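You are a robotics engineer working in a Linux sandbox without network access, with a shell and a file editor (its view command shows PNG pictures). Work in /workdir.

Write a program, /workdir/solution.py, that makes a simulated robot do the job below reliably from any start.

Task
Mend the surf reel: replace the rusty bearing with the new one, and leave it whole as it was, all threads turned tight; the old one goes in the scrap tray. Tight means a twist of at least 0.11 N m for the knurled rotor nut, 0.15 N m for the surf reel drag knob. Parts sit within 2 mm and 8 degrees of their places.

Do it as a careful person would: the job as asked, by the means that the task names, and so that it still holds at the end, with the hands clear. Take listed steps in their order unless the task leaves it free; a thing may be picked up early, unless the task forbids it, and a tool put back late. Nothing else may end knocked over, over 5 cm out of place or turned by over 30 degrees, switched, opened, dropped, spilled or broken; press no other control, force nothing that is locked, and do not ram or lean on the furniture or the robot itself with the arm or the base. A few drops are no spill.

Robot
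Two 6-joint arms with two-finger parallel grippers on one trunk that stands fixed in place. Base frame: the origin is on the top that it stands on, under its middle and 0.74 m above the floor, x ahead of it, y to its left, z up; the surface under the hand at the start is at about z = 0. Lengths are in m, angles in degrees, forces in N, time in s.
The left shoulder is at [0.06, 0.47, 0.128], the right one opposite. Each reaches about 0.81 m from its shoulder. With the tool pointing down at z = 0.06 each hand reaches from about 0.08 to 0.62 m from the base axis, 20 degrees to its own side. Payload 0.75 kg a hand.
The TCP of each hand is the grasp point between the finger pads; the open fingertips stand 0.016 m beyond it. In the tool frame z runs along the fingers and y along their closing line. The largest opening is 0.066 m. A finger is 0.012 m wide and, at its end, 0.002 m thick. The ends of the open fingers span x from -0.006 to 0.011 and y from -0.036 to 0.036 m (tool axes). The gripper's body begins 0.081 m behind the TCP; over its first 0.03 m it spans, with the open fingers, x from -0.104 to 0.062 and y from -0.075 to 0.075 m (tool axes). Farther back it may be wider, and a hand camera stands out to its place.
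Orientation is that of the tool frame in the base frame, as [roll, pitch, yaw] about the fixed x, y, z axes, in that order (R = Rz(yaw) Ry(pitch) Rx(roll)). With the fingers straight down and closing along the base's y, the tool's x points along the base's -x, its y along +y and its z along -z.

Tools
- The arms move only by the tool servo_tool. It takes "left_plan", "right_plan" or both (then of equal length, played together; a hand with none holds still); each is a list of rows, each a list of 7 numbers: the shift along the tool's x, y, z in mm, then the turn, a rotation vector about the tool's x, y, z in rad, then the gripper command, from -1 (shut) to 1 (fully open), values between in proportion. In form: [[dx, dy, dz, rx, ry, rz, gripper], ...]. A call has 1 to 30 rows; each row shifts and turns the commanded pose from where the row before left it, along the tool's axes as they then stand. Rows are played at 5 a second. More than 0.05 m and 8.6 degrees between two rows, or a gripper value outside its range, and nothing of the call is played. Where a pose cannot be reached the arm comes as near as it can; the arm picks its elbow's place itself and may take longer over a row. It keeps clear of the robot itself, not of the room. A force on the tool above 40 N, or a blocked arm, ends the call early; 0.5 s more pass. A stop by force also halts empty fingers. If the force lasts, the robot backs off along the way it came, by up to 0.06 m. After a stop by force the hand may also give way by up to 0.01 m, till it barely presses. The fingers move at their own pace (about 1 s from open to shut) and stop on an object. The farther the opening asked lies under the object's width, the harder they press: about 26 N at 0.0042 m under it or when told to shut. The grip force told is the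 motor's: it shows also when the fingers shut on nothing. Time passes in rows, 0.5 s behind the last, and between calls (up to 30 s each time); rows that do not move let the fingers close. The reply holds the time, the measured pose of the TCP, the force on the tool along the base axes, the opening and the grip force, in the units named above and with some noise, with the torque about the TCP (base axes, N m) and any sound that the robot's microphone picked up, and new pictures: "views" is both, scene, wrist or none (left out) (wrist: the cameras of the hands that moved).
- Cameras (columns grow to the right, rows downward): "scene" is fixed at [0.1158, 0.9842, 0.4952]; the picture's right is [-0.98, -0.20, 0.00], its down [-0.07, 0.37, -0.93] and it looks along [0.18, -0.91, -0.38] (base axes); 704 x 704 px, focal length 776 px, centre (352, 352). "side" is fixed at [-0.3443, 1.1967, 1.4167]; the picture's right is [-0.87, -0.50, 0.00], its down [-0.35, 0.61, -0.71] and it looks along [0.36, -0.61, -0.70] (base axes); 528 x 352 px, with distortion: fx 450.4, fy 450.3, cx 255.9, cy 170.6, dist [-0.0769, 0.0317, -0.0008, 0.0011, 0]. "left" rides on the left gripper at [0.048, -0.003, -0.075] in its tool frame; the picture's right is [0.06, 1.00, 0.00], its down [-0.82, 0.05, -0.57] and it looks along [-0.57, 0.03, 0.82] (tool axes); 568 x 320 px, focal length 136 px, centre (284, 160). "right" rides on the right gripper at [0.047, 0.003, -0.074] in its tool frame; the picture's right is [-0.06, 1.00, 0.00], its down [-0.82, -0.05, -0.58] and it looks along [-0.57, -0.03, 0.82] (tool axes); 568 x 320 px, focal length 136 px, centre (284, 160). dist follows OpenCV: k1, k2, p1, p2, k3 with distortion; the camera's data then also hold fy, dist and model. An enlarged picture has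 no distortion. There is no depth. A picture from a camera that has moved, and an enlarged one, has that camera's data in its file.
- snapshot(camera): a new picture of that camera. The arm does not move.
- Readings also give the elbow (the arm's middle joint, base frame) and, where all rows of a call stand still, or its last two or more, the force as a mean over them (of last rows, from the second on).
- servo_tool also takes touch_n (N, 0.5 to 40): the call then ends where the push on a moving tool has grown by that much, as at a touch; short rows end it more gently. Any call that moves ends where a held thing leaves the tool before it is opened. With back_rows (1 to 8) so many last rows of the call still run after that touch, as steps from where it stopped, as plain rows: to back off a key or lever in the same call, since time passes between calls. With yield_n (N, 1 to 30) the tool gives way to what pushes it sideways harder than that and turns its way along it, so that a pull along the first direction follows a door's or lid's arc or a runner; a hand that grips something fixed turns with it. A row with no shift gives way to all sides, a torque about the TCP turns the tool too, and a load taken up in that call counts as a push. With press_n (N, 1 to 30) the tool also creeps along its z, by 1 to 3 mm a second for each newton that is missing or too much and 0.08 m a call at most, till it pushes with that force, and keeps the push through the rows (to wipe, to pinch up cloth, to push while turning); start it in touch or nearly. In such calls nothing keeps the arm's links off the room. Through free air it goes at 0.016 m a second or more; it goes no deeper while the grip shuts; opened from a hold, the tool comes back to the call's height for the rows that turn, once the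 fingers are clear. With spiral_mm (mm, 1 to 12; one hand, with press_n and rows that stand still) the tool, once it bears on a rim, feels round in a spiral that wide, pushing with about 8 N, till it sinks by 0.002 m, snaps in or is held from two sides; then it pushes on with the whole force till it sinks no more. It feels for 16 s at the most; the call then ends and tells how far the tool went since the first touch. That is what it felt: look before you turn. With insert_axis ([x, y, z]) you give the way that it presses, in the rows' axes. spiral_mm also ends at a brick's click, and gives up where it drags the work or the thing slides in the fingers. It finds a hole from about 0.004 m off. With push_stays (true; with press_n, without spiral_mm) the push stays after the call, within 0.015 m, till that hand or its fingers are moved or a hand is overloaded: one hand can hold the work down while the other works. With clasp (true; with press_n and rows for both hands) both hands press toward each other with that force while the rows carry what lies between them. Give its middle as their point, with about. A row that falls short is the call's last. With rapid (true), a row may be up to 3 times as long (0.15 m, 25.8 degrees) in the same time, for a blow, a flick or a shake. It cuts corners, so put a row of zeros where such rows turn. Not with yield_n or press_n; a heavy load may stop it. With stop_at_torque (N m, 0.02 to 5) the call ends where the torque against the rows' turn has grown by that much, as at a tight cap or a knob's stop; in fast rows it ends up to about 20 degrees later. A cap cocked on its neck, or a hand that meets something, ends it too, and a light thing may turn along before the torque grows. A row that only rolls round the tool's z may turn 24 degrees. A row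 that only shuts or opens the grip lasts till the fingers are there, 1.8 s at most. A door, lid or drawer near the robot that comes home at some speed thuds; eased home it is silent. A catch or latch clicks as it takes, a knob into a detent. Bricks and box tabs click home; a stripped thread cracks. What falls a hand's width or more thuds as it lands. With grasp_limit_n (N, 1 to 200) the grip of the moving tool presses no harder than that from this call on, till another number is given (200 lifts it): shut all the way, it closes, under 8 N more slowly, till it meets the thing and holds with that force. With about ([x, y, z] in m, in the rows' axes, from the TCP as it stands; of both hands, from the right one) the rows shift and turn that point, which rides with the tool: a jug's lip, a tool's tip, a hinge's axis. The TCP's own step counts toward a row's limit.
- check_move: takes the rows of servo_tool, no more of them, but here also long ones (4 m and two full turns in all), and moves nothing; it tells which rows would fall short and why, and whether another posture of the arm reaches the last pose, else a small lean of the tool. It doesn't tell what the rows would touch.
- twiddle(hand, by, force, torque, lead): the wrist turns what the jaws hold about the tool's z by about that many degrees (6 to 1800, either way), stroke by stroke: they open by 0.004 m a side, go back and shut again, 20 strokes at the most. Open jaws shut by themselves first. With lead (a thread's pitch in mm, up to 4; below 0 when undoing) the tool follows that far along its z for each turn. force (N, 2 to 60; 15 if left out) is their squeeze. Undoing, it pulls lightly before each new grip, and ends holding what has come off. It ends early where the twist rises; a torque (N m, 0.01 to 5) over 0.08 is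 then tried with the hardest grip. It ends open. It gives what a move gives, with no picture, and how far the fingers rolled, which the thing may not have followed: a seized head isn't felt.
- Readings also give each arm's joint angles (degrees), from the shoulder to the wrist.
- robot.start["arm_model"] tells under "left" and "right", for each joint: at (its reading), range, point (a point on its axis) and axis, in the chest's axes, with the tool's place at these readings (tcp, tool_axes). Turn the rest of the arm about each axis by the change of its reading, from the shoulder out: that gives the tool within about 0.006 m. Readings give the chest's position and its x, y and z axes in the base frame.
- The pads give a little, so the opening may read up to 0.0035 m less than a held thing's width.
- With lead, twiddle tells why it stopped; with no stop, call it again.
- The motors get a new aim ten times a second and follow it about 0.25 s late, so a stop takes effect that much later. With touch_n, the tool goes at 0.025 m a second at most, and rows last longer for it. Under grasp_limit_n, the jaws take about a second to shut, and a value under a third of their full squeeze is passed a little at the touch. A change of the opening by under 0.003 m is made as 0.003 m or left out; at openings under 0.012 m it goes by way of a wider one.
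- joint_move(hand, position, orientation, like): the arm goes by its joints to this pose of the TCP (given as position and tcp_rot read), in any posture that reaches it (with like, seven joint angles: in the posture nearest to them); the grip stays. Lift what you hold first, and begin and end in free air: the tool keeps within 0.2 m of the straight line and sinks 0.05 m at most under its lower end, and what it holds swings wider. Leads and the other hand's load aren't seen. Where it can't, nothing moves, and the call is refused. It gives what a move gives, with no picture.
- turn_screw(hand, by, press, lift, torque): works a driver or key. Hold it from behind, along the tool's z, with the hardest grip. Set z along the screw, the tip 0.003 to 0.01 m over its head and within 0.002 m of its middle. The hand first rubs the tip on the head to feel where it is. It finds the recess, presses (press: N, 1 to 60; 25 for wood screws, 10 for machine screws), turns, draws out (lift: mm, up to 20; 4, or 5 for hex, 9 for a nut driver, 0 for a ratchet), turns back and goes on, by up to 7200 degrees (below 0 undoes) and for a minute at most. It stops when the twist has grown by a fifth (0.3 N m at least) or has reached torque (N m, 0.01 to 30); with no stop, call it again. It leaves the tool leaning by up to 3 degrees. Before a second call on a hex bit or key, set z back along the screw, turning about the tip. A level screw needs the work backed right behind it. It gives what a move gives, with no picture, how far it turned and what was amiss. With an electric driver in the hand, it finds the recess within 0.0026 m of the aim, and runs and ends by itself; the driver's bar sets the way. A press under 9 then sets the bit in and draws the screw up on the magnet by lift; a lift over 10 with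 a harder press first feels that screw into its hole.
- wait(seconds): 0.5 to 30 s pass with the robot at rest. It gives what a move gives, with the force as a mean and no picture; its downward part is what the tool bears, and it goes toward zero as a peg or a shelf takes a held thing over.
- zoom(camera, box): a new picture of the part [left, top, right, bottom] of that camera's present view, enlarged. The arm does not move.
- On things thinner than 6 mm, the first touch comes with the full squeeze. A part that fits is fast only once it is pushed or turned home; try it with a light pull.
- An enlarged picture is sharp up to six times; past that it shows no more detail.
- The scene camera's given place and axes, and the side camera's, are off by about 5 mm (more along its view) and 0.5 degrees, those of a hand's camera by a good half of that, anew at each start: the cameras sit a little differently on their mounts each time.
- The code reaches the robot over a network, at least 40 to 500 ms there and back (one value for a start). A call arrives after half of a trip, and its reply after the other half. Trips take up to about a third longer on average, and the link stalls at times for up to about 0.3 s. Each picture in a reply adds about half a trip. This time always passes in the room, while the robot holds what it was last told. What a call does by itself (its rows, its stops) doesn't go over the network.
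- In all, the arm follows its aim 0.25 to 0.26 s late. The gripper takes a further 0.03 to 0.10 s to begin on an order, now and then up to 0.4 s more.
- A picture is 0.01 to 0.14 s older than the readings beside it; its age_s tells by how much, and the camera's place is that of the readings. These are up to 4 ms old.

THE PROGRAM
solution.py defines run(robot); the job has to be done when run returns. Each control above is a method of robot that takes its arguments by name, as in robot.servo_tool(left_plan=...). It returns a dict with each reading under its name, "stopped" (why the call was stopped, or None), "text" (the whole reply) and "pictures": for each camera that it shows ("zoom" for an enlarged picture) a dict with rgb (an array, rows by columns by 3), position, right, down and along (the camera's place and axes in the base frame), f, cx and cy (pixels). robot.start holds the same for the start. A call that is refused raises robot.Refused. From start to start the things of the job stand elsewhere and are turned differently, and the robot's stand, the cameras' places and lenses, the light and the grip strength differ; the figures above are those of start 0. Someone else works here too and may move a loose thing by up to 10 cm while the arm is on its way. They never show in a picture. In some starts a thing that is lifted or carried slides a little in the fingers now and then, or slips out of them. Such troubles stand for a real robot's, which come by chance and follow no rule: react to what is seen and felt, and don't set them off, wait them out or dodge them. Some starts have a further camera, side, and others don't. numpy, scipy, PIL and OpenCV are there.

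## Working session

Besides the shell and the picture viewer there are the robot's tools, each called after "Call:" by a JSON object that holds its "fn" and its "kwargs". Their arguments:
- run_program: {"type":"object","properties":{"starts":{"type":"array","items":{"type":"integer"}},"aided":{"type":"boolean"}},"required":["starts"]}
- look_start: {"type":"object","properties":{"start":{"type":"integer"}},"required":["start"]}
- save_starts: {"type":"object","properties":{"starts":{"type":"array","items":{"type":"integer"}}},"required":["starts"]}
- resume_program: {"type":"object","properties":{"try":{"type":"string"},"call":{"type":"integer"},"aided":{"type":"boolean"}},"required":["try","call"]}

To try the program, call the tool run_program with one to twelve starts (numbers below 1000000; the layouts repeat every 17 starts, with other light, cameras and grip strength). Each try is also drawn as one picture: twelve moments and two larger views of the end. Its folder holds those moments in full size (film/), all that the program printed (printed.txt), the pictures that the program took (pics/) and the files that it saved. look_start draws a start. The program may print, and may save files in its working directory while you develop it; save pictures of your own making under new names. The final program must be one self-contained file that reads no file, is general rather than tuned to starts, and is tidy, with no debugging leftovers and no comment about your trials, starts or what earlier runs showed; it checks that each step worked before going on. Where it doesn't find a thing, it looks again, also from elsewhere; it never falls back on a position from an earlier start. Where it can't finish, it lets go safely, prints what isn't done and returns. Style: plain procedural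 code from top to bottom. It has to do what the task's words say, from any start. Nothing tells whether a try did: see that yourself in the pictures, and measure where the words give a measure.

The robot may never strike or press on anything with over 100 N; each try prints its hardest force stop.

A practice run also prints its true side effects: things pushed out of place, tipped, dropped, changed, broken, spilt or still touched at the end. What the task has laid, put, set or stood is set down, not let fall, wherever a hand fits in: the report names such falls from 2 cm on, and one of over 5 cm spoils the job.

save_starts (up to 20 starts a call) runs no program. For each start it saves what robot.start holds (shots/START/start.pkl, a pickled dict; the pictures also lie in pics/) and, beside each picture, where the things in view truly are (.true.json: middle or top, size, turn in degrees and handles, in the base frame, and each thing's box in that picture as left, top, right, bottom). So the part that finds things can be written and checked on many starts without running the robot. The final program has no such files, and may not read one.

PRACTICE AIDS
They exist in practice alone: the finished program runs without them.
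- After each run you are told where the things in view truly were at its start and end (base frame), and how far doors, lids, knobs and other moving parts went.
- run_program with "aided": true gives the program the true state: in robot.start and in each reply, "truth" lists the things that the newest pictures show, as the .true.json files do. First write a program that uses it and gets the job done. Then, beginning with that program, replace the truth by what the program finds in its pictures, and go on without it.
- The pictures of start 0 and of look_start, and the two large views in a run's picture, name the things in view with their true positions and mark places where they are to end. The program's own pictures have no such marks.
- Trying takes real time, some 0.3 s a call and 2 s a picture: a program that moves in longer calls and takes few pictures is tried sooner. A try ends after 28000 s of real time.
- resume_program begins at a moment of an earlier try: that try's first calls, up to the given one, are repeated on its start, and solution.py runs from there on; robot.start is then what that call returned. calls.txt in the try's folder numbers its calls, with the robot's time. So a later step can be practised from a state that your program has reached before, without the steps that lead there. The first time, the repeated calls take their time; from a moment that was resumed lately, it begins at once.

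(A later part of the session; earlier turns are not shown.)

```bash
cd /workdir && cat src/g_look.py src/e_topple.py
```

```text
# ---------------------------------------------------------------- finding things

LOOKOUT = 0.205    # the TCP's height for a look at the shaft


def new_job(robot):
    right, left = new_hand(robot, 'right'), new_hand(robot, 'left')
    job = SimpleNamespace(right=right, left=left, active=left, worker=right, parts=reel_parts(), stand=None, tray=None,
                          axis=None, axis_marks=[], bail=None, handover=None, sides=[-SIDE, SIDE],
                          bare=np.zeros(MAP.shape[:2], bool), to_tall=np.zeros(MAP.shape[:2]), to_clutter=None, search_turn=0)
    job.parts.new.state = 'lost'
    return job


def park(job, hand):
    travel(job, hand, frame([0.3, np.sign(hand.pivots[1, 1]) * (SIDE - 0.12), HIGH], downward(0)))


def viewpoint(hand, middle, height):
    """The place nearest to above the middle where the hand is at ease."""
    shoulder, side = hand.pivots[1] * [1, 1, 0], np.sign(hand.pivots[1, 1])
    out = np.array([max(middle[0], 0.16), side * np.clip(side * middle[1], -0.15, SIDE - 0.13), 0]) - shoulder
    return shoulder + out * np.clip(np.linalg.norm(out), 0.22, 0.49) / np.linalg.norm(out) + height * UP


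def nearer_hand(job, place):
    """The moving hand, unless the place is far from it and nearer to the other."""
    return min((job.active, job.right, job.left), key=lambda hand: max(np.linalg.norm((place - hand.pivots[1])[:2]), 0.62))


def search(job, near, sight, name):
    """Look for something where it is expected, then round that place, back at it from the sides, and all over the table."""
    near = near * [1, 1, 0]
    table = np.array([[x, y, 0] for x in (0.05, 0.25, 0.45, 0.65) for y in (-0.4, -0.2, 0, 0.2, 0.4)])
    looks = ([(middle, middle) for middle in (near, *near + 0.17 * circle(6))] + [(side, near) for side in near + 0.26 * circle(8)]
             + [(middle, middle) for middle in sorted(table, key=lambda middle: np.linalg.norm(middle - near))])
    for above, middle in looks:
        hand = nearer_hand(job, above) if job.active.load is None and job.active.located else job.active
        eye = viewpoint(hand, above, TRAVEL)
        if middle[0] < -0.05 or np.linalg.norm((eye - middle)[:2]) > 0.3:
            continue
        employ(job, hand)
        eye[2] = HIGH if on_map(job.to_tall, eye) < 0.13 else TRAVEL
        ahead = heading(eye - hand.pivots[1]) + job.search_turn
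        for yaw in (ahead, ahead + 120, ahead - 120) if above is middle else [heading(middle - eye)]:
            try:
                travel(job, hand, frame(eye, downward(yaw)))
            except Setback:
                if hand.load and not holding(hand):
                    raise
                continue
            found = sight(look(hand, middle + 0.14 * circle(8) if job.stand is not None else None), middle)
            if found is not None:
                return found
    raise GiveUp('the %s is not to be found' % name)


def prepare(job, hand):
    """Open the hand and find how its camera sits."""
    set_width(hand, FULL_WIDTH)
    fits = []
    for across in (0.37, 0.3, 0.44):
        travel(job, hand, frame([0.3, np.sign(hand.pivots[1, 1]) * across, HIGH], downward(0)))
        fits.append(fit_mount(hand))
        share, hand.mount = max(fits, key=lambda fit: fit[0])
        if share > 0.93:
            break
    if share < 0.7:
        raise GiveUp('the %s camera does not show the fingers' % hand.name)


def sight_stand(job, hand, rough, yaws):
    """A view of the stand from above, and the camera's pose in the stand's frame."""
    tops = [reel_top_outline()] if job.parts.knob.state == 'reel' else []
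    for turn in (180, 90, -90, 0):
        goal = frame(viewpoint(hand, carry(rough, [0.05, 0, 0]), 0.26), downward(heading(rough[:3, 0]) + turn))
        travel(job, hand, goal)
        settle(hand, goal, 4 * MM, 6 * MM, 2)
        view, camera = first_sight(hand, rough, yaws, tops)
        if camera is not None:
            return view, camera
    raise Setback('the %s hand cannot make out the stand' % hand.name)


def employ(job, hand):
    """Make this the hand that moves, with the other one out of the way."""
    if job.active is not hand:
        park(job, job.active)
        job.active = hand
        set_width(hand, FULL_WIDTH)
    if job.stand is not None and not hand.located:
        prepare(job, hand)
        view, camera = sight_stand(job, hand, job.stand, [heading(job.stand[:3, 0])])
        adopt(hand, view, job.stand @ camera, 1.5 * MM)


def to_lookout(job, turn=0):
    hand = job.worker
    employ(job, hand)
    goal = frame(job.axis + LOOKOUT * UP, downward(working_yaw(job, hand) + turn))
    travel(job, hand, goal)
    settle(hand, goal, 1.2 * MM, 2 * MM, 1)


def find_reel(job):
    """Find the stand, choose the hand that works at it and correct that hand's pose there."""
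    job.stand, job.left.located, job.right.located = None, False, False
    employ(job, job.right)
    prepare(job, job.right)
    rough = frame(search(job, np.array([0.26, -0.08, 0]), reel_in, 'reel'))
    seen = [(job.right, *sight_stand(job, job.right, rough, range(0, 360, 4)))]
    stand = place_stand(*seen[0])
    if stretch(job.right, frame(stand[:3, 3] + 0.225 * UP, downward(0))) > REACH:
        employ(job, job.left)
        prepare(job, job.left)
        seen.append((job.left, *sight_stand(job, job.left, stand, [heading(stand[:3, 0])])))
        stand = place_stand(*seen[1])
    for hand, view, camera in seen:
        adopt(hand, view, stand @ camera, 1.5 * MM)
    job.stand, job.axis, job.worker = stand, stand[:3, 3], seen[-1][0]
    for part in vars(job.parts).values():
        part.place = job.axis + part.seat * UP
    for _ in range(2):
        to_lookout(job)
        locate(job.worker, stand)
    log('stand', stand[:3, 3], heading(stand[:3, 0]), job.worker.name, np.degrees(job.worker.offsets).round(2))  # DEV


def without_known(job, view, part):
    """The view with plate and tray in the table's colour, and NaN on the fingers and anything known but the part."""
    def covered(hulls):
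        canvas = np.zeros(view.rgb.shape[:2], np.uint8)
        for points in hulls:
            paint(canvas, view, points, 1)
        return canvas > 0

    plate, fingers = plate_block(job), np.split(finger_points(job.active.width), 2)
    known = covered([corners_of(obstacle, 2 * MM) for obstacle in fixtures(job) + part_blocks(job, part)]
                    + [carry(view.tool, finger[:, None] + 1.5 * MM * circle(4)).reshape(-1, 3) for finger in fingers]
                    + [screw + 7 * MM * circle(8) for screw in carry(job.stand, SCREWS)])
    on_plate, walls = covered([corners_of(plate, 5 * MM)]), covered(corners_of(wall, 4 * MM) for wall in tray_walls(job))
    edges = walls | on_plate & ~covered([corners_of(block(plate.pose, plate.half - 4 * MM, 0, PLATE_TOP, PLATE_TOP), 0)])
    on_tray = walls | covered([] if job.tray is None else [corners_of(block(job.tray, TRAY_HALF, 0, TRAY_FLOOR), 0)])
    rgb, wood, red = view.rgb.copy(), tinted(view.rgb, 'wood'), tinted(view.rgb, 'red')
    table = np.median(rgb[wood], 0) if wood.any() else np.exp(WOOD) * 100
    shade = rgb[..., 1] / table[1]
    rgb[wood & ((shade > 1.5) | (shade < 0.5) & (part is job.parts.knob))] = 128    # glints and the dark knob mirror the table
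    rgb[on_plate & tinted(view.rgb, 'grey') & (shade > 0.53) & (shade < 0.95)] = table
    rgb[on_tray & red] = np.nan if part.tint == 'red' else table
    rgb[known | edges & tinted(rgb, 'grey')] = np.nan
    return SimpleNamespace(**{**vars(view), 'rgb': rgb})


def floor_at(job, places):
    return np.where(distance_to(plate_block(job), places) <= 0, PLATE_TOP, TRAY_FLOOR * in_tray(job, places))


def loose_part_in(job, part, view, middle, radius):
    """Where on the table, the plate or the tray the picture shows the part, and how it lies if toppled; or None."""
    places = grid_round(middle * [1, 1, 0], radius, 2 * MM)
    places[:, 2] = floor_at(job, places)
    free = (np.linalg.norm((places - job.axis)[:, :2], axis=1) > 0.025) & (places[:, 1] < SIDE - 0.03)
    for other in part_blocks(job, part):
        free &= (distance_to(other, places) > -0.5 * other.radius) | (other.top > 0.08)
    seen = measure(view, part, places[free], depth=2 * MM, least=0.6)
    if seen:
        return seen.place, None
    for speck in specks(without_known(job, view, part), part, places[free]):
        close = look(job.active, around(part, speck, 25 * MM))
        seen = measure(close, part, grid_round(speck, 14 * MM, 1.5 * MM), depth=2 * MM, least=0.6)
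        if seen:
            return seen.place, None
        found = part.handled and fit_toppled(without_known(job, close, part), part, speck)
        if found:
            return found
    return None


def survey(job):
    """Look all round from above the reel, for bare table, the tray and the new bearing."""
    hand, new = job.worker, job.parts.new
    ahead = heading(job.axis - hand.pivots[1])
    for turn in range(150, -151, -50):
        move(hand, frame(job.axis + TRAVEL * UP, downward(ahead + turn)))
        view = look(hand)
        job.bare |= bare_cells(view)
        if job.tray is None:
            job.tray = tray_in(view, job.axis)
        if new.state == 'lost':
            found = loose_part_in(job, new, view, job.axis, 0.3)
            if found:
                new.state, (new.place, new.lie) = 'table', found
    draw_map(job)
    if job.tray is None:
        job.tray = search(job, job.axis, tray_in, 'scrap tray')
    if new.state == 'lost':
        find_on_table(job, new)
    draw_map(job)
    job.handover = handover_spot(job)
    log('handover', job.handover)  # DEV


def find_on_table(job, part):
    set_width(job.active, FULL_WIDTH)
    part.place, part.lie = search(job, part.place, lambda view, middle: loose_part_in(job, part, view, middle, 0.15), part.name)
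    part.state, part.wound, part.stray, part.yaw = 'table', 0, True, None
    job.search_turn = wrapped(job.search_turn + 30, 90)
    if on_map(job.to_tall, part.place) < 0.15:
        for turn in (-120, 0, 120):
            move(job.active, frame(tool_pose(job.active)[:3, 3], downward(heading(part.place - job.active.pivots[1]) + turn)))
            job.bare |= bare_cells(look(job.active))
        draw_map(job)
    log('FOUND', part.name, part.place, part.lie)  # DEV


def inspect(job, hand, part, places):
    """Measure the part among the places, and which way it faces where that matters; False if it isn't there."""
    if part.lie and part.lie.tilt:
        view = without_known(job, look(hand, around(part, part.place, 35 * MM)), part)
        found = fit_toppled(view, part, part.place, part.lie)
        part.place, part.lie = found or (part.place, part.lie)
        return bool(found)
    view = look(hand, np.vstack([around(part, corner, 4 * MM) for corner in (places.min(0), places.max(0))]))
    seen = measure(view, part, places)
    if seen is None:
        return False
    part.place = seen.place
    if part is job.parts.knob:
        part.yaw = wing_heading(view, part.place)
    if part is job.parts.rotor:
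        bail = bail_heading(look(hand, part.place + BAIL_TOP * UP + 0.06 * circle(8)), part.place)
        part.yaw = part.yaw if bail is None else bail - 90
        return part.yaw is not None
    return True


def look_at_shaft(job, part):
    """Whether the part is on the shaft, at whatever height."""
    places = grid_round(job.axis, 2 * MM, 1 * MM, np.arange(part.seat - 3 * MM, part.gate + 3 * MM, 2 * MM))
    for turn in (0, 30):
        to_lookout(job, turn)
        if inspect(job, job.worker, part, places):
            return True
    return False


def whereabouts(job, part):
    """Find a part again that is not where it was."""
    near = part.place
    if near[2] > 0.05 and np.linalg.norm((near - job.axis)[:2]) < 0.03:
        employ(job, job.worker)
        set_width(job.worker, part.opening)
        if look_at_shaft(job, part):
            part.state = 'reel'
            return
    find_on_table(job, part)


# ---------------------------------------------------------------- toppled parts

PATCH = 128    # pixels


def resting(part, rotation):
    """The part turned that way and set on the table, with its waist over the origin."""
    pose = frame(rotation=rotation) @ frame(-part.waist * UP)
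    return shifted(pose, -min(carry(pose, points)[:, 2].min() for points, _ in part.shape) * UP)


def pitched(degrees):
    return turned([0, np.radians(degrees), 0])


def lying_pose(part, place, tilt, way):
    """The part at rest at the place, with its top tilted toward the heading way."""
    return shifted(resting(part, yawed(way) @ pitched(tilt) @ yawed(part.rests.get(tilt, 0))), place)


def waist_height(part, tilt):
    return carry(lying_pose(part, np.zeros(3), tilt, 0), part.waist * UP)[2]


def top_of(part):
    """How high the part stands or lies."""
    pose = lying_pose(part, np.zeros(3), part.lie.tilt if part.lie else 0, 0)
    return max(carry(pose, points)[:, 2].max() for points, _ in part.shape)


def bail_down(part):
    return part.rests.get(part.lie.tilt) == 180


def paint(canvas, view, points, value):
    """Fill the outline of the points' hull, as far as it lies before the camera."""
    depths = carry(inverse(view.pose), points)[:, 2] - 0.01
    before, behind = points[depths > 0], points[depths <= 0]
    if len(before):
        shares = depths[depths > 0, None] / (depths[depths > 0, None] - depths[depths <= 0])
        cuts = (before[:, None] + shares[..., None] * (behind - before[:, None])).reshape(-1, 3)
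        corners = np.clip(project(view, np.r_[before, cuts]), -99999, 99999) * 16
        cv2.fillConvexPoly(canvas, cv2.convexHull(corners.astype(np.int32)), value, shift=4)


def painted(view, part, pose):
    """The part as the view would show it: each pixel has the number of its tint, 0 beside the part."""
    canvas = np.zeros(view.rgb.shape[:2], np.uint8)
    pieces = [(carry(pose, points), list(TINTS).index(tint)) for points, tint in part.shape]
    for points, number in sorted(pieces, key=lambda piece: -np.linalg.norm(piece[0].mean(0) - view.pose[:3, 3])):
        paint(canvas, view, points, number)
    return canvas


def patch_of(view, middle, half):
    scale = PATCH / 2 / (view.f * half / carry(inverse(view.pose), middle)[2])
    corner = project(view, middle) - PATCH / 2 / scale
    pixels = corner + np.stack(np.meshgrid(np.arange(PATCH), np.arange(PATCH)), -1) / scale
    return SimpleNamespace(rgb=colours(view, pixels), pose=view.pose, f=view.f * scale, centre=(view.centre - corner) * scale)


def climb(score, values, steps, scales):
    """The best score near the values, and where it is."""
    best = score(values)
    for scale in scales:
        for _ in range(8):
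            better, trial = max(((score(values + step), values + step) for step in scale * np.r_[steps, -steps]), key=lambda t: t[0])
            if better <= best:
                break
            best, values = better, trial
    return best, values


def fit_toppled(view, part, place, lie=None):
    """Where near the place the part lies toppled and how, by its colours; or None. Unknown pixels are NaN in the view."""
    size = min(part.radius, 0.04)
    view = patch_of(view, place + waist_height(part, min(part.rests)) * UP, 2.2 * size + (20 if lie else 8) * MM)
    known, wood = np.isfinite(view.rgb[..., 0]), tinted(view.rgb, 'wood')
    worth = np.array([np.where(wood, -0.6, 0.3 * known + 0.7 * tinted(view.rgb, tint)) for tint in TINTS])
    worth[0] = 0

    def picture(values):
        return painted(view, part, lying_pose(part, values[:3], *values[3:]))

    def rim_of(canvas):
        return (cv2.dilate(canvas, np.ones((13, 13))) > 0) & (cv2.dilate(canvas, np.ones((5, 5))) == 0)

    def score(values):
        doubt = 0.03 * ((values[2] - place[2]) / (4 * MM)) ** 2 - 0.015 * (values[3] == 180)
        if lie:
            doubt += 0.02 * (wrapped(values[4] - lie.way) / 30) ** 2 + 0.02 * (np.linalg.norm(values[:3] - place) / (15 * MM)) ** 2
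        canvas = picture(values)
        total = np.take_along_axis(worth, canvas[None], 0).sum() - 0.7 * (known & ~wood)[rim_of(canvas)].sum()
        return total - doubt * abs(total)

    if lie:
        starts = [np.r_[near, lie.tilt, lie.way] for near in grid_round(place, 24 * MM, 8 * MM)]
    else:
        starts = [np.r_[place, tilt, way] for tilt in part.rests for way in range(0, 360, 45 if tilt < 180 else 360)]
    steps = np.diag([size / 4, size / 4, 0, 0, 15])[[0, 1, 4]]
    sight = (view.pose[:3, 3] - place) / np.linalg.norm(view.pose[:3, 3] - place)
    rough = sorted((climb(score, start, steps, (1, 0.5)) for start in starts), key=lambda fit: -fit[0])[:6]
    _, values = max((climb(score, values, np.r_[steps, [[*4 * MM * sight, 0, 0]]], (0.5, 0.25, 0.12)) for _, values in rough),
                    key=lambda fit: fit[0])
    canvas = picture(values)
    inside, rim = canvas > 0, rim_of(canvas)
    if not inside.any() or inside[1:-1, 1:-1].sum() < inside.sum():
        return None
    shown = np.take_along_axis(worth, canvas[None], 0)[0][inside]
    clear = wood[rim].sum() / max(known[rim].sum(), 0.4 * rim.sum())
    log('toppled', part.name, getattr(view, 'n', DEV.n), 'tint %.2f wood %.2f known %.2f clear %.2f' % ((shown > 0.9).mean(), (shown < 0).mean(), known[inside].mean(), clear), (values[:3] / MM).round(1), values[3:].round())  # DEV
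    draw_toppled(view, canvas, 'lie')  # DEV
    if (shown > 0.9).mean() < 0.37 or (shown < 0).mean() > 0.3 or min(known[inside].mean() + 0.05, clear) < (0.55 if lie else 0.75):
        return None
    return values[:3], SimpleNamespace(tilt=int(values[3]), way=values[4] * (values[3] < 180))
```

```bash
cd /workdir && cat src/e_parts.py src/b_arm.py
```

```text
# ---------------------------------------------------------------- the parts

SHAFT_TOP = 166.3 * MM
BAIL_TOP, ARM_HEAD = np.array([[-53, 0, 58], [0, 40.5, 51]]) * MM    # from the rotor's foot
HEAD_GIRTH = 7.5 * MM


def drum(radius, low, high, tint):
    return np.vstack([radius * circle(16) + height * UP for height in (low, high)]) * MM, tint


def rod(start, end, radius, tint):
    return np.vstack([np.add(point, radius * np.r_[np.eye(3), -np.eye(3)]) for point in (start, end)]) * MM, tint


def rotor_shape():
    """The arms stand along y, the bail arches toward -x."""
    arch = circle(16)[4:13] * [53, 47, 0] + [0, 0, 58]
    arms = [rod([0, side * y0, z0], [0, side * y1, z1], 5, 'blue')
            for side in (-1, 1) for y0, z0, y1, z1 in ((22, 6, 37, 18), (37, 18, 38, 54))]
    return ([drum(23, 0, 41, 'blue'), drum(22, 41.4, 41.4, 'grey')] + arms
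            + [rod(start, end, 1.8, 'brass') for start, end in zip(arch, arch[1:])])


def new_part(name, tint, face, rings, shape, rests=((90, 0),), plain=0.0, tight=0.0, thread=0, **sizes):
    """Sizes are in mm, heights from the part's foot.

    face: radius and height of a circle that has the tint. rings: round edges as radius, height, height of the
    foot of the wall under them, 1 or -1 as the channel is brighter outside or inside, and the channel.
    seat: the foot's height on the reel; gate: the same where the bore meets what it fits on; thread: the degrees
    that it takes to screw it on. hold: the fingertips' height on the part; ahead: its axis before the TCP;
    width: what the opening reads when it is held.
    """
    sizes = {key: value * MM for key, value in {'pitch': 0, **sizes}.items()}
    return SimpleNamespace(
        name=name, shape=shape, rests=dict(rests), plain=plain, lie=None, tint=tint, face=np.array(face) * MM, tight=tight, thread=thread, wound=thread, state='reel', place=None,
        yaw=None, facing=None, leaning=False, first_height=None, misfit=False, stray=True, handled=False, laid=False, tried=[],
        rings=[(*(np.array(ring[:3]) * MM), *ring[3:]) for ring in rings], **sizes)


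def reel_parts():
    brass, ruby = 0.5 * RED - BLUE, 0.35 * RED + BLUE - 1.35 * GREEN
    bearing = dict(seat=81, gate=137.4, height=9, radius=12, width=22.6, opening=34, hold=1.5, ahead=1.2, waist=4.5, girth=22.6)
    return SimpleNamespace(
        knob=new_part('drag knob', 'grey', (12, 7.7), [(16.03, 7.7, 7.7, -1, GREY)],
                      [drum(19, 0.5, 6.5, 'grey'), drum([3.3, 15, 0], 6.5, 18, 'grey')], {109: 90, 147: 0, 180: 0}, tight=0.15, pitch=1, thread=1500,
                      seat=160, gate=166.3, height=18, radius=20, hold=12.5, width=6, opening=47, ahead=0.7, waist=3.9, girth=37.5),
        spool=new_part('spool', 'grey', (14, 41.8), [(19.9, 41.8, 41.8, 1, GREY), (28.93, 46, 46, -1, BLUE)],
                       [drum(29.5, 0, 3, 'grey'), drum(29.5, 3, 20, 'blue'), drum(29.5, 20, 26, 'grey'), drum(26.5, 26, 43, 'brass'),
                        drum(29, 43, 47, 'grey')], {92: 0, 180: 0}, plain=0.55,
                       seat=117.5, gate=142.8, height=48, radius=30, hold=37.5, width=56, opening=66, ahead=2, waist=22, girth=57.5),
        washer=new_part('shim washer', 'red', (6.6, 3.9), [(9.5, 3.9, 0, -1, ruby), (3.57, 3.9, 0, 1, ruby)], [drum(9.5, 0, 3.9, 'red')],
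                        seat=137, gate=166.3, height=4, radius=10, hold=0, width=17.7, opening=30, ahead=3.2, waist=2, girth=17.7),
        nut=new_part('rotor nut', 'brass', (8.8, 10), [(12.68, 9.2, 0.8, -1, brass)], [drum(12.7, 0, 10, 'brass')],
                     tight=0.11, pitch=1.25, thread=2170,
                     seat=124, gate=137.4, height=10, radius=13, hold=3.5, width=23.7, opening=33, ahead=0.7, waist=5, girth=23.7),
        rotor=new_part('rotor', 'grey', (15, 41.4), [(22.7, 41.4, 41.4, -1, RED)], rotor_shape(), {93: 0, 61: 180, 142: 0},
                       seat=82, gate=127.2, height=64, radius=56, hold=27, width=46.8, opening=53, ahead=2.5, waist=27, girth=1.5),
        old=new_part('rusty bearing', 'grey', (8.9, 8.7), [(10.4, 8.7, 8.7, 1, RED - BLUE), (7.4, 8.7, 8.7, -1, RED - BLUE)],
                     [drum(12, 0, 9, 'rust')], **bearing),
        new=new_part('new bearing', 'blue', (9, 8.7), [(10.47, 8.7, 8.7, 1, RED - BLUE), (7.47, 8.7, 8.7, -1, RED - BLUE)],
                     [drum(12, 0, 9, 'grey')], **bearing))


def ring_heights(ring, outward, eye):
    """A ring's edge shows at the foot of its wall where the wall faces the eye."""
    radius, top, foot, sign, _ = ring
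    return np.where(sign * (eye @ outward.T - radius) < 0, foot, top)


def likeness(view, part, places):
    """How much the picture looks like the part standing at each of the places, from 0 to 1."""
    outward = circle(16)
    face = places[:, None] + part.face[0] * outward + part.face[1] * UP
    scores = tinted(colours(view, project(view, face)), part.tint).mean(1)
    likely = scores > 0.3
    steps = []
    for ring in part.rings:
        radius, _, _, sign, channel = ring
        rim = places[likely, None] + ring_heights(ring, outward, view.pose[:3, 3] - places[likely])[..., None] * UP
        outer, inner = (colours(view, project(view, rim + (radius + side * 1.3 * MM) * outward)) @ channel for side in (1, -1))
        steps.append(np.tanh(np.nan_to_num(sign * (outer - inner)) / 25).mean(1))
    scores[likely] *= np.mean(steps, 0) if likely.any() else 0
    return scores * likely


def fit_part(view, part, place, depth, pivot=None):
    """The part's foot, its tilt about the pivot axis and the share of its rings that is seen there."""
    outline = []
    for ring in part.rings:
        count = min(48, int(5 * ring[0] / MM))
        outline.append(ring_edge(np.zeros(3), ring[0], count, *ring[3:]))
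        outline[-1][:, 2] = ring_heights(ring, circle(count), view.pose[:3, 3] - place)
    outline = np.vstack(outline)
    top = part.face[1] * UP
    pivot = np.zeros(3) if pivot is None else pivot

    def pose(step):
        return frame(place + top + step[:3], turned(step[3] * pivot)) @ frame(-top)

    scale = view.f * MM / carry(inverse(view.pose), place + top)[2]    # pixels in a mm
    fits = [fit_outline(view, outline, lambda s: inverse(pose(s)) @ view.pose, [3 * MM, 3 * MM, depth, 0.05],
                        np.maximum(scale * np.array(reaches), 3), slack=max(1, 0.25 * scale))
            for reaches in ((1.8, 1.2, 0.7, 0.5), (3.5, 2.5, 1.8, 1.2, 0.7, 0.5))]
    step, good, _ = fits[int(fits[1][1].mean() > fits[0][1].mean() + 0.05)]
    draw(view, outline, inverse(pose(step)) @ view.pose, good, part.name.split()[-1])  # DEV
    return pose(step)[:3, 3], np.degrees(step[3]), good.mean()


def grid_round(middle, radius, step, heights=(0.0,)):
    ticks = np.arange(-round(radius / step), round(radius / step) + 1) * step
    places = np.stack(np.meshgrid(ticks, ticks, heights), -1).reshape(-1, 3)
    return middle + places[np.linalg.norm(places[:, :2], axis=1) <= radius + 1e-6]


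def around(part, place, margin=0.0):
    """Points that a picture of the part has to show."""
    return place + part.face[1] * UP + (part.radius + margin) * circle(8)


def measure(view, part, places, depth=3 * MM, pivot=None, least=0.45):
    """Where among the places the part stands, and its tilt; None if it isn't there."""
    scores = likeness(view, part, places)
    if scores.max() < max(0.45 * least, part.plain):
        log('no', part.name, getattr(view, 'n', 0), scores.max().round(2))  # DEV
        return None
    place, tilt, share = fit_part(view, part, places[scores.argmax()], depth, pivot)
    log('measure', part.name, getattr(view, 'n', 0), 'like %.2f share %.2f' % (scores.max(), share), (place / MM).round(1), round(tilt, 1))  # DEV
    return SimpleNamespace(place=place, tilt=tilt) if share >= least else None


def specks(view, part, places):
    """The few places where something of the part's size lies on bare table. Unknown pixels are NaN in the view."""
    size = min(part.radius, 0.03)
    inner, outer = (colours(view, project(view, places[:, None] + ring)) for ring in (
        np.r_[0.15 * size * circle(3), 0.5 * size * circle(8)] + 0.7 * size * UP, (part.radius + part.height + 6 * MM) * circle(12)))
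    inner, outer = ((np.isfinite(rgb[..., 0]) & ~tinted(rgb, 'wood')).mean(1) for rgb in (inner, outer))
    scores, found = inner * (1 - outer) ** 2, []
    while len(found) < 4 and scores.max() > 0.22:
        near = np.linalg.norm(places - places[scores.argmax()], axis=1)
        found.append(places[(near < 1.5 * size) & (scores > 0.85 * scores.max())].mean(0))
        scores[near < 0.02 + size] = 0
    return found


def wing_heading(view, place):
    """The direction of the knob's wing, the darkest line across it."""
    angles = np.arange(0, 180, 1.0)
    lines = np.array([[along, across, 17] for along in np.linspace(-14, 14, 15) for across in (-1, 0, 1)]) * MM
    points = place + np.array([lines @ yawed(angle).T for angle in angles])
    shade = np.nanmean(np.log(colours(view, project(view, points)) @ GREY + 8), 1)
    return heading(np.maximum(shade.min() + 0.35 * np.ptp(shade) - shade, 0) @ circle(180)) / 2


def bail_heading(view, place):
    """The direction from the rotor's axis to the middle of its gold bail, or None."""
    outward = circle(180)
    points = place + BAIL_TOP * UP + np.arange(38, 60, 0.5)[None, :, None] * MM * outward[:, None]
    yellow = np.nan_to_num(np.log(colours(view, project(view, points)) + 8) @ (GREEN - BLUE))
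    gold = (yellow.max(1) > 0.52) & (yellow.max(1) - np.median(yellow, 1) > 0.15)
    under = np.array([np.roll(gold, 38 - middle)[:77].sum() for middle in range(180)])
    log('bail', under.max(), gold.sum(), round(heading((under == under.max()) @ outward), 1))  # DEV
    return heading((under == under.max()) @ outward) if under.max() > 45 else None


def reel_in(view, middle):
    """The foot of the reel's shaft, from the bright lip of its spool, or None."""
    places = grid_round(np.r_[middle[:2], 164 * MM], 0.15, 2.5 * MM)
    lip, inside, outside = (colours(view, project(view, places[:, None] + radius * MM * circle(16))) @ BLUE
                            for radius in (26.3, 19, 34))
    scores = np.tanh(np.nan_to_num(lip - np.maximum(inside, outside)) / 40).mean(1)
    log('reel', view.n, np.sort(scores)[[-1, -30]].round(2), places[scores.argmax()])  # DEV
    return places[scores.argmax()] * [1, 1, 0] if scores.max() > 0.55 else None


def tray_in(view, middle):
    """The pose of the scrap tray, x along its length, or None."""
    rgb, points = plan_view(view, np.r_[middle[:2], 0.02], 0.32, 2 * MM)
    red = cv2.morphologyEx(tinted(rgb, 'red').astype(np.uint8), cv2.MORPH_CLOSE, np.ones((3, 3)))
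    for contour in cv2.findContours(red, cv2.RETR_EXTERNAL, cv2.CHAIN_APPROX_SIMPLE)[0]:
        corners = points[0, 0, :2] + cv2.boxPoints(cv2.minAreaRect(contour))[:, ::-1] * 2 * MM
        short, long = sorted(np.diff(corners[:3], axis=0), key=np.linalg.norm)
        if 0.075 < np.linalg.norm(short) < 0.105 and 0.1 < np.linalg.norm(long) < 0.135:
            log('tray', view.n, corners.mean(0), np.linalg.norm([short, long], axis=1), round(heading(long)))  # DEV
            return frame([*corners.mean(0), 0], yawed(heading(long)))
    return None


# ---------------------------------------------------------------- arms

JOINTS = [0, 1, 3, 4, 5, 6]
PLAY = np.radians([0.10, 0.70, 0.32, 0.15, 0.22, 0.12])   # half the friction band of each joint
FULL_WIDTH = 66 * MM
TIP, TOUCH = 16 * MM, 17.3 * MM                           # fingertips beyond the TCP, as seen and as felt
WRIST = np.array([0, 0, -0.2])                            # in the tool's frame
ARM_LENGTH, REACH = 0.606, 0.594                          # from the shoulder to the wrist
WRIST_BEND = np.radians([15, 119])
ELBOW_ROOM = 0.03                                         # how far an elbow may stand out sideways behind its shoulder


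def new_hand(robot, name):
    model, chest = robot.start['arm_model'][name], np.array(robot.start['chest position'])
    axes = np.array(model['axis'])[JOINTS]
    hand = SimpleNamespace(
        robot=robot, name=name, grip=1.0, offsets=np.zeros(6), way=np.zeros(6), sag=np.zeros(6), located=False,
        load=None, hold=None, span=None, play=PLAY,
        zero=np.radians(model['at'])[JOINTS], limits=np.radians(model['range'])[JOINTS],
        pivots=np.array(model['point'])[JOINTS] + chest, axes=axes / np.linalg.norm(axes, axis=1)[:, None],
        tool=frame(model['tcp'] + chest, Rotation.from_matrix(np.transpose(model['tool_axes'])).as_matrix()))
    hand.sense = np.sign(hand.axes[5] @ hand.tool[:3, 2])
    note(hand, robot.start)
    hand.sent = hand.joints.copy()
    hand.first_picture = robot.start['pictures'][name]
    hand.told_mount = inverse(forward(hand, hand.joints)[0]) @ camera_pose(hand.first_picture)
    hand.mount, hand.balance = hand.told_mount, white_balance(hand.first_picture)
    return hand


def forward(hand, joints):
    """Tool pose, Jacobian and joint places at these joint angles."""
    pose, pivots, axes = np.eye(4), np.zeros((6, 3)), np.zeros((6, 3))
    for j in range(6):
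        pivots[j], axes[j] = carry(pose, hand.pivots[j]), pose[:3, :3] @ hand.axes[j]
        turn = turned(hand.axes[j] * (joints[j] - hand.zero[j]))
        pose = pose @ frame(hand.pivots[j] - turn @ hand.pivots[j], turn)
    pose = pose @ hand.tool
    return pose, np.r_[np.cross(axes, pose[:3, 3] - pivots).T, axes.T], pivots


def solve(hand, goal, joints):
    """Joint angles near the given ones that put the tool at the goal, or None."""
    for _ in range(30):
        pose, jacobian, _ = forward(hand, joints)
        miss = gap(pose, goal)
        if np.abs(miss).max() < 1e-5:
            return joints
        step = np.linalg.solve(jacobian.T @ jacobian + 1e-7 * np.eye(6), jacobian.T @ miss)
        joints = joints + step * min(1, 0.4 / np.abs(step).max())
    return None


def note(hand, reply):
    """Take over the readings of a reply."""
    read = frame(reply[hand.name + '_position'],
                 Rotation.from_euler('xyz', reply[hand.name + '_tcp_rot'], degrees=True).as_matrix())
    coarse = np.radians(reply[hand.name + '_joint angles'])[JOINTS]
    fine = solve(hand, read, coarse)
    hand.joints = fine if fine is not None and np.abs(fine - coarse).max() < 0.01 else coarse
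    hand.width = reply[hand.name + '_grip_width']
    hand.reply = reply


def tool_pose(hand):
    """Where the tool truly is, as far as the pictures have told."""
    return forward(hand, hand.joints + hand.offsets)[0]


def holding(hand):
    return hand.load is not None and abs(hand.width - hand.span) < 2.5 * MM


def play(hand, rows, **options):
    """Play rows. False if they ended at the torque asked for; any other stop ends the step that asked for them."""
    for first in range(0, len(rows), 30):
        plan = [[float(v) for v in row] for row in rows[first:first + 30]]
        try:
            note(hand, hand.robot.servo_tool(**{hand.name + '_plan': plan}, **options))
            trouble = hand.reply['stopped'] or 'short by' in hand.reply['text'] and 'the arm fell short'
        except hand.robot.Refused as refusal:
            trouble = str(refusal)
        if trouble and 'torque grew' in trouble:
            hand.sent = np.r_[hand.sent[:5], hand.joints[5]]
            return False
        if trouble:
            show('STOPPED', hand)  # DEV
            hand.sent, hand.way = hand.joints.copy(), np.zeros(6)
            if 'left the tool' in trouble:
                hand.span = np.inf
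            raise Setback(trouble)
        if hand.load and not holding(hand):
            raise Setback('the %s slipped out' % hand.load.name)
    return True


def still(hand, count=1):
    return [[0] * 6 + [hand.grip]] * count


def command(hand, aims, rest=1, wiggle=0):
    """Send the motors through these joint angles, after each twisting to and fro by the wiggle."""
    rows = []
    for aim in aims:
        step = inverse(forward(hand, hand.sent)[0]) @ forward(hand, aim)[0]
        rows.append([*step[:3, 3] / MM, *turn_of(step[:3, :3]), hand.grip])
        rows += [[0, 0, 0, 0, 0, np.radians(twist), hand.grip] for twist in (wiggle, -wiggle) if wiggle]
        hand.sent, wiggle = aim, -wiggle
    play(hand, rows + still(hand, rest))


def lead(hand, path):
    """Aims that take the joints through the path, each led by its friction band where it turns round."""
    lag, turning_point, aims = hand.sent - hand.joints, hand.joints.copy(), []
    for joints in path:
        moved = np.abs(joints - turning_point) > np.radians(0.04)
        way = np.where(moved, np.sign(joints - turning_point), hand.way)
        lag += (way - hand.way) * hand.play
        turning_point[moved], hand.way = joints[moved], way
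        aims.append(joints + lag)
    return aims


def relax(hand):
    """Stop pushing on whatever the tool touches."""
    hand.way = np.zeros(6)
    command(hand, [hand.joints + hand.sag])


def roll(hand, degrees, sink=0.0, **options):
    """Turn about the tool's own axis, clockwise from above, and advance along it."""
    count = int(abs(degrees) / 23) + 1
    goal = forward(hand, hand.sent)[0] @ frame([0, 0, sink], yawed(degrees))
    hand.sent = solve(hand, goal, hand.sent + np.radians([0, 0, 0, 0, 0, hand.sense * degrees]))
    return play(hand, [[0, 0, sink / MM / count, 0, 0, np.radians(degrees / count), hand.grip]] * count, **options)


def stretch(hand, pose):
    return np.linalg.norm(carry(pose, WRIST) - hand.pivots[1])


def at_ease(hand, pose):
    """Whether the arm takes the pose neither stretched out nor folded back, with its wrist bent down but not to the stop."""
    arm, outward = carry(pose, WRIST) - hand.pivots[1], yawed(heading(pose[:3, 3] - hand.pivots[1]))[:, 0]
    length = np.linalg.norm(arm)
    if length > REACH or arm @ outward < 0.13:
        return False
    across = yawed(heading(arm))[:, 1]
    bend = turned(np.arccos(length / ARM_LENGTH) * across)
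    upper_arm, forearm = bend.T @ arm / length, bend @ arm / length
    sticks_out = upper_arm @ outward < 0 and upper_arm[1] * np.sign(hand.pivots[1, 1]) * ARM_LENGTH / 2 > ELBOW_ROOM
    return not sticks_out and np.cross(forearm, pose[:3, 2]) @ across > np.sin(WRIST_BEND[0]) and forearm @ pose[:3, 2] > np.cos(WRIST_BEND[1])


def within_reach(hand, pose):
    """The pose, kept off the shoulder and pointed from or toward it as far as the arm needs to get there."""
    out = (pose[:3, 3] - hand.pivots[1]) * [1, 1, 0]
    place = pose[:3, 3] + out * max((0.14 + 0.34 * pose[2, 3]) / np.linalg.norm(out) - 1, 0)
    axis = -yawed(heading(out))[:, 1]
    leaned = (frame(place, turned(np.radians(lean) * axis) @ pose[:3, :3]) for lean in sorted(np.arange(-60, 80, 0.5), key=abs))
    return next((choice for choice in leaned if at_ease(hand, choice)), frame(place, pose[:3, :3]))


def line_to(hand, goal, stride):
    """Joint path that takes the tool straight to the goal."""
    start, joints = tool_pose(hand), hand.joints + hand.offsets
    way = gap(start, goal)
    end = posture_for(hand, within_reach(hand, goal))
    if end is None:
        raise Setback('the %s hand cannot reach %s' % (hand.name, goal[:3, 3].round(3)))
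    turn = wrapped(heading(goal[:3, 1]) - heading(start[:3, 1]))
    turn += 360 * round((np.degrees((end - joints) @ forward(hand, joints)[1][5]) - turn) / 360)
    lean = turn_of(yawed(-turn) @ goal[:3, :3] @ start[:3, :3].T)
    count = int(np.ceil(max(np.linalg.norm(way[:3]) / stride, np.hypot(turn, np.degrees(np.linalg.norm(lean))) / 6.2, 1)))
    poses = [start] + [within_reach(hand, frame(start[:3, 3] + share * way[:3], yawed(share * turn) @ turned(share * lean) @ start[:3, :3]))
                       for share in np.arange(1, count + 1) / count]
    path = []
    for before, after in zip(poses, poses[1:]):
        step = gap(before, after)
        pieces = int(max(np.linalg.norm(step[:3]) / 0.04, np.linalg.norm(step[3:]) / np.radians(6.4))) + 1
        for share in np.arange(1, pieces + 1) / pieces:
            joints = solve(hand, nudged(before, share * step), joints)
            if joints is None:
                raise Setback('the %s hand finds no way to %s' % (hand.name, goal[:3, 3].round(3)))
            path.append(joints - hand.offsets)
    return path


def posture_for(hand, goal):
    """The elbow-up joint angles for the goal, or None."""
    swing = heading(carry(goal, WRIST) - hand.pivots[1])
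    turn = wrapped(swing - heading(goal[:3, 1]) + 90)
    return solve(hand, goal, np.radians([hand.axes[0, 2] * swing, 10, 70, 0, 100, hand.sense * turn]))


def move(hand, goal, stride=0.035, rest=1):
    command(hand, lead(hand, line_to(hand, goal, stride)), rest)


def settle(hand, goal, across=0.5 * MM, height=1.5 * MM, tilt=0.8, tries=8):
    """Close in on a nearby goal; the sticky wrist is left alone while the tilt is good enough."""
    goal = within_reach(hand, goal)
    for attempt in range(tries + 1):
        pose, jacobian, _ = forward(hand, hand.joints + hand.offsets)
        miss = gap(pose, goal)
        askew = np.degrees(np.linalg.norm(miss[3:5])) > tilt or np.degrees(abs(miss[5])) > 1.5
        level = abs(miss[2]) < height
        if np.linalg.norm(miss[:2]) < across and level and not askew:
            hand.sag = hand.sent - hand.joints - hand.way * hand.play
            log('settled', attempt, (miss[:3] / MM).round(1), np.degrees(miss[3:]).round(1))  # DEV
            return True
        if attempt == tries:
            break
        step = np.zeros(6)
        if askew:
            step = np.linalg.solve(jacobian, miss)
        else:
            weight = np.array([1, 1, 0.15 if level else 1])
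            lever = jacobian[:3, :3] * weight[:, None]
            step[:3] = np.linalg.solve(lever.T @ lever + np.diag([1e-5, 2e-3 if level else 1e-4, 1e-4]),
                                       lever.T @ (miss[:3] * weight))
        step *= min(1, np.radians(2.5) / np.abs(step).max())
        wanted, way = hand.joints + step, hand.way
        command(hand, lead(hand, [wanted]))
        overshoot = (hand.joints - wanted) * hand.way * (hand.way * way < 0)
        hand.play = np.clip(hand.play - np.where(overshoot > 0, 0.3, 0.1) * overshoot, 0.4 * PLAY, 1.2 * PLAY)
        log('     step', np.degrees(step[:3]).round(2), np.degrees(overshoot[:3]).round(2), np.degrees(hand.play).round(2))  # DEV
    log('NOT settled', (miss[:3] / MM).round(1), np.degrees(miss[3:]).round(1))  # DEV
    return False


def slide(hand, goal, stride=1.5 * MM, push=5.0, lag=4.5 * MM, wiggle=0):
    """Go to the goal in short steps. False where something holds the tool back."""
    path = line_to(hand, goal, stride)
    aims = lead(hand, path)
    places = [forward(hand, joints)[0][:3, 3] for joints in [hand.joints] + path]
    way, behind = (places[-1] - places[0]) / np.linalg.norm(places[-1] - places[0]), 0.0
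    for first in range(0, len(path), 2):
        command(hand, aims[first:first + 2], 1, wiggle)
        before, behind = behind, (places[min(first + 2, len(path))] - forward(hand, hand.joints)[0][:3, 3]) @ way
        force = -way @ hand.reply[hand.name + '_wrist_force']
        log('   slide z %.1f behind %.1f force %.1f' % (tool_pose(hand)[2, 3] / MM, behind / MM, force), (gap(goal, tool_pose(hand))[:2] / MM).round(1), np.degrees(tool_pose(hand)[:2, 2]).round(1))  # DEV
        if behind > lag or force > push * (1 if behind - before > stride / 2 else 1.8):
            return False
    return True


def dip(hand, depth):
    """Lower the tool by the shoulder alone, so that no other joint slips and takes it aside."""
    joints = hand.joints + hand.offsets
    slide(hand, forward(hand, joints - np.eye(6)[1] * depth / forward(hand, joints)[1][2, 1])[0], 1.2 * MM)


def set_width(hand, width):
    hand.grip = float(np.clip(2 * width / FULL_WIDTH - 1, -1, 1))
    play(hand, still(hand))


def tool_yaw(hand):
    return heading(tool_pose(hand)[:3, 1]) - 90


def wrist_angle(hand):
    return hand.sense * np.degrees(hand.joints[5])
```

```bash
cd /workdir && cat q3.py y3.py y2.py ev.sh sl.sh; ls runs | tail -12; ls runs/046_start2/views | tail -5; grep -n "toppled rotor" runs/046_start2/log.txt | head -20
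```

```text
exec(open('fake.py').read())
import time
def job_of(v,k):
    job=fake(k); J=v.job
    job.stand,job.tray,job.axis,job.sides,job.to_tall,job.bare=J['stand'],J['tray'],J['axis'],J['sides'],J['to_tall'].astype(float),J['bare']
    job.to_clutter=distances(~job.bare); job.worker=getattr(job,J['worker']); job.active=getattr(job,v.hand); job.active.width=v.width
    for k,d in J['parts'].items(): vars(getattr(job.parts,k)).update(d)
    return job
if __name__=='__main__':
  ims=[]
  for run,n,p in (('045_start6',32,[.4695,-.2858,0]),('045_start8',38,[.335,-.302,0]),('045_start12',55,[.503,-.363,0]),('045_start3',34,[.451,-.098,0]),('045_start6',36,[.4695,-.2858,0])):
    v=V(run,n); job=job_of(v,int(run[9:])%17); part=job.parts.rotor; t0=time.time()
    f=fit_toppled(without_known(job,v,part),part,np.array(p)); ims.append(DEV.last); print(time.time()-t0)
    if f:
        part.place,part.lie=f; part.state='table'; t0=time.time(); plan=plan_pick(job,part,job.worker); print(plan and (plan.hand.name,plan.pose()[:3,3],plan.pose()[:3,2],plan.release[:3,3],plan.release[:3,2]),time.time()-t0)
  for run,n,p in (('045_start6',33,[.4695,-.2858,0]),('045_start6',37,[.4695,-.2858,0]),('045_start8',39,[.335,-.302,0]),('045_start8',43,[.335,-.302,0]),('045_start8',47,[.335,-.302,0])):
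    v=V(run,n); job=job_of(v,int(run[9:])%17); part=job.parts.rotor
    f=fit_toppled(without_known(job,v,part),part,np.array(p),SimpleNamespace(tilt=61,way=part.lie.way)); ims.append(DEV.last)
  cv2.imwrite('m.png',np.vstack([np.hstack(ims[:5]),np.hstack(ims[5:])]))
_put_aside = put_aside
DEV.dropped = set()
NAMES = {'rotor': 'reel rotor'}
def put_aside(job, part, taker):
    if part.name in DEV.dropped or part.name not in NAMES:
        return _put_aside(job, part, taker)
    DEV.dropped.add(part.name)
    rng = np.random.default_rng(int(abs(job.active.robot.start['pictures']['scene']['position'][0]) * 1e6))
    for sense in (1, -1, 1):
        h = job.active
        part.lie = True; spots = bare_spots(job, part, [(h, .5), (h, .5)])[:60]; part.lie = None
        for _ in range(500):
            spot, yaw = spots[rng.integers(len(spots))], rng.uniform(0, 360)
            d = yawed(yaw + part.facing + 90)[:, 0] * sense      # toward the bail
            pose = frame(spot + .075 * UP, turned(np.radians(56) * np.cross(d, UP)) @ downward(yaw))
            if at_ease(h, pose) and room_for(job, h, part, pose) > .01: break
        travel(job, h, pose)
        part.state, part.place, h.load = 'lost', foot_of(h), None
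        set_width(h, FULL_WIDTH); move(h, tool_pose(h) @ frame([0, 0, -.07]), .01); play(h, still(h, 8))
        t = truth(h.robot.snapshot(camera=h.name), NAMES[part.name]) or truth(h.robot.snapshot(camera='scene'), NAMES[part.name])
        print('DROP', part.name, t and (t['centre'], t['tilt']))
        withdraw(h, TRAVEL)
        persist(job, lambda j, p: take_upright(j, p, j.worker), part)
    _put_aside(job, part, job.worker)
    raise SystemExit
def run(robot, _run=run):
    try: _run(robot)
    except SystemExit: pass
_command = command
DEV.slips, DEV.rng = 0, None
NAMES = {'drag knob': 'surf reel drag knob', 'spool': 'surf reel spool', 'shim washer': 'red shim washer', 'rotor nut': 'knurled rotor nut', 'rotor': 'reel rotor'}
def command(hand, aims, rest=1, wiggle=0):
    if DEV.rng is None:
        DEV.rng = np.random.default_rng(int(abs(hand.robot.start['pictures']['scene']['position'][0]) * 1e6))
    part = hand.load
    if part and part.state == 'held' and len(aims) >= 4 and not wiggle and DEV.slips < 4 and tool_pose(hand)[2, 3] > .06 and DEV.rng.random() < 0.09:
        DEV.slips += 1
        k = DEV.rng.integers(1, len(aims) - 1)
        rows = []
        for i, aim in enumerate(aims[:k + 3]):
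            step = inverse(forward(hand, hand.sent)[0]) @ forward(hand, aim)[0]
            rows.append([*step[:3, 3] / MM, *turn_of(step[:3, :3]), hand.grip if i < k else min(1, 2 * (hand.span + .007) / FULL_WIDTH - 1)])
            hand.sent = aim
        hand.load = None
        try:
            play(hand, rows + [[0] * 6 + [rows[-1][6]]] * 4)
            play(hand, still(hand, 6))
        finally:
            hand.load = part
        name = NAMES.get(part.name, part.name)
        t = truth(hand.robot.snapshot(camera=hand.name), name) or truth(hand.robot.snapshot(camera='scene'), name)
        log('DROP', part.name, (tool_pose(hand)[:3, 3] / MM).round(), t and (t['centre'], t['tilt']))
        return play(hand, still(hand))
    _command(hand, aims, rest, wiggle)
#!/bin/bash
# events after the first DROP, with fits and grips
sed -n '/^DROP/,$p' runs/$1/log.txt | grep "^DROP\|^FOUND\|^PICK\|^SET DOWN\|^Trying\|^Giving\|^STOPPED\|^RIGHTED\|^SWEEP\|^shut on\|^toppled.*tint 0.[3-9]" | sed 's/namespace//; s/np.float64//; s/\([0-9]\.[0-9]\{4\}\)[0-9]*/\1/g; s/ F \[.*\] w / w /; s/  */ /g' | cut -c1-${2:-140}
#!/bin/bash
# events only
grep "^DROP\|^FOUND\|^PICK\|^SET DOWN\|^Trying\|^Giving\|^STOPPED\|^===\|^SEATED\|^SWEEP" runs/$1/log.txt | sed 's/namespace//; s/np.float64//; s/\([0-9]\.[0-9]\{4\}\)[0-9]*/\1/g; s/  */ /g; s/ real=[0-9]*//' | cut -c1-${2:-125}
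045_start6
045_start8
046_start1
046_start11
046_start12
046_start13
046_start2
046_start3
046_start6
046_start8
047_start12
047_start3
995.pkl
996.pkl
997.pkl
998.pkl
999.pkl
277:toppled rotor 34 tint 0.33 wood 0.14 known 0.96 clear 0.63 [402.7 272.5   2.8] [ 61. 165.]
280:toppled rotor 36 tint 0.50 wood 0.10 known 1.00 clear 0.39 [379.9 359.2  -1.9] [61.  0.]
284:toppled rotor 39 tint 0.43 wood 0.26 known 1.00 clear 0.80 [374.1 359.8   0. ] [142. 171.]
288:toppled rotor 43 tint 0.24 wood 0.16 known 0.97 clear 0.63 [371.1 355.3   3.6] [142. 231.]
289:toppled rotor 44 tint 0.23 wood 0.16 known 0.96 clear 0.63 [371.1 356.    4. ] [142. 227.]
293:toppled rotor 46 tint 0.27 wood 0.13 known 1.00 clear 0.56 [427.7 439.    2.4] [ 61. 176.]
296:toppled rotor 48 tint 0.28 wood 0.21 known 0.99 clear 0.75 [435.4 516.9   3.2] [ 61. 178.]
300:toppled rotor 51 tint 0.13 wood 0.01 known 0.79 clear 0.37 [414.8 218.3   2.9] [ 61. -41.]
302:toppled rotor 52 tint 0.13 wood 0.00 known 0.79 clear 0.00 [469.2 271.1   3. ] [ 61. 313.]
310:toppled rotor 59 tint 0.13 wood 0.00 known 0.79 clear 0.27 [452.6 473.1   0.5] [61. 82.]
313:toppled rotor 61 tint 0.22 wood 0.00 known 0.79 clear 0.00 [526.1 221.5   0. ] [ 61. 188.]
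316:toppled rotor 63 tint 0.22 wood 0.00 known 0.79 clear 0.00 [455.2 421.4   0.6] [ 61. 210.]
321:toppled rotor 67 tint 0.10 wood 0.02 known 1.00 clear 0.26 [466.3 494.9  -1.9] [ 61. 178.]
323:toppled rotor 68 tint 0.20 wood 0.11 known 0.89 clear 0.61 [580.4 488.8   1.9] [ 61. 345.]
332:toppled rotor 76 tint 0.09 wood 0.00 known 1.00 clear 0.18 [505.  554.4   1.4] [ 93. -75.]
343:toppled rotor 86 tint 0.57 wood 0.11 known 1.00 clear 0.63 [373.3 364.7  -1.5] [93. -9.]
349:toppled rotor 91 tint 0.35 wood 0.21 known 1.00 clear 0.72 [423.6 510.5   3. ] [ 61. 169.]
351:toppled rotor 92 tint 0.37 wood 0.13 known 1.00 clear 0.56 [414.4 423.6   0.9] [ 61. 158.]
353:toppled rotor 93 tint 0.40 wood 0.08 known 0.90 clear 0.65 [375.6 356.6   1.4] [61. 22.]
364:toppled rotor 103 tint 0.45 wood 0.08 known 0.92 clear 0.52 [375.3 359.5  -0.9] [61. -8.]
```

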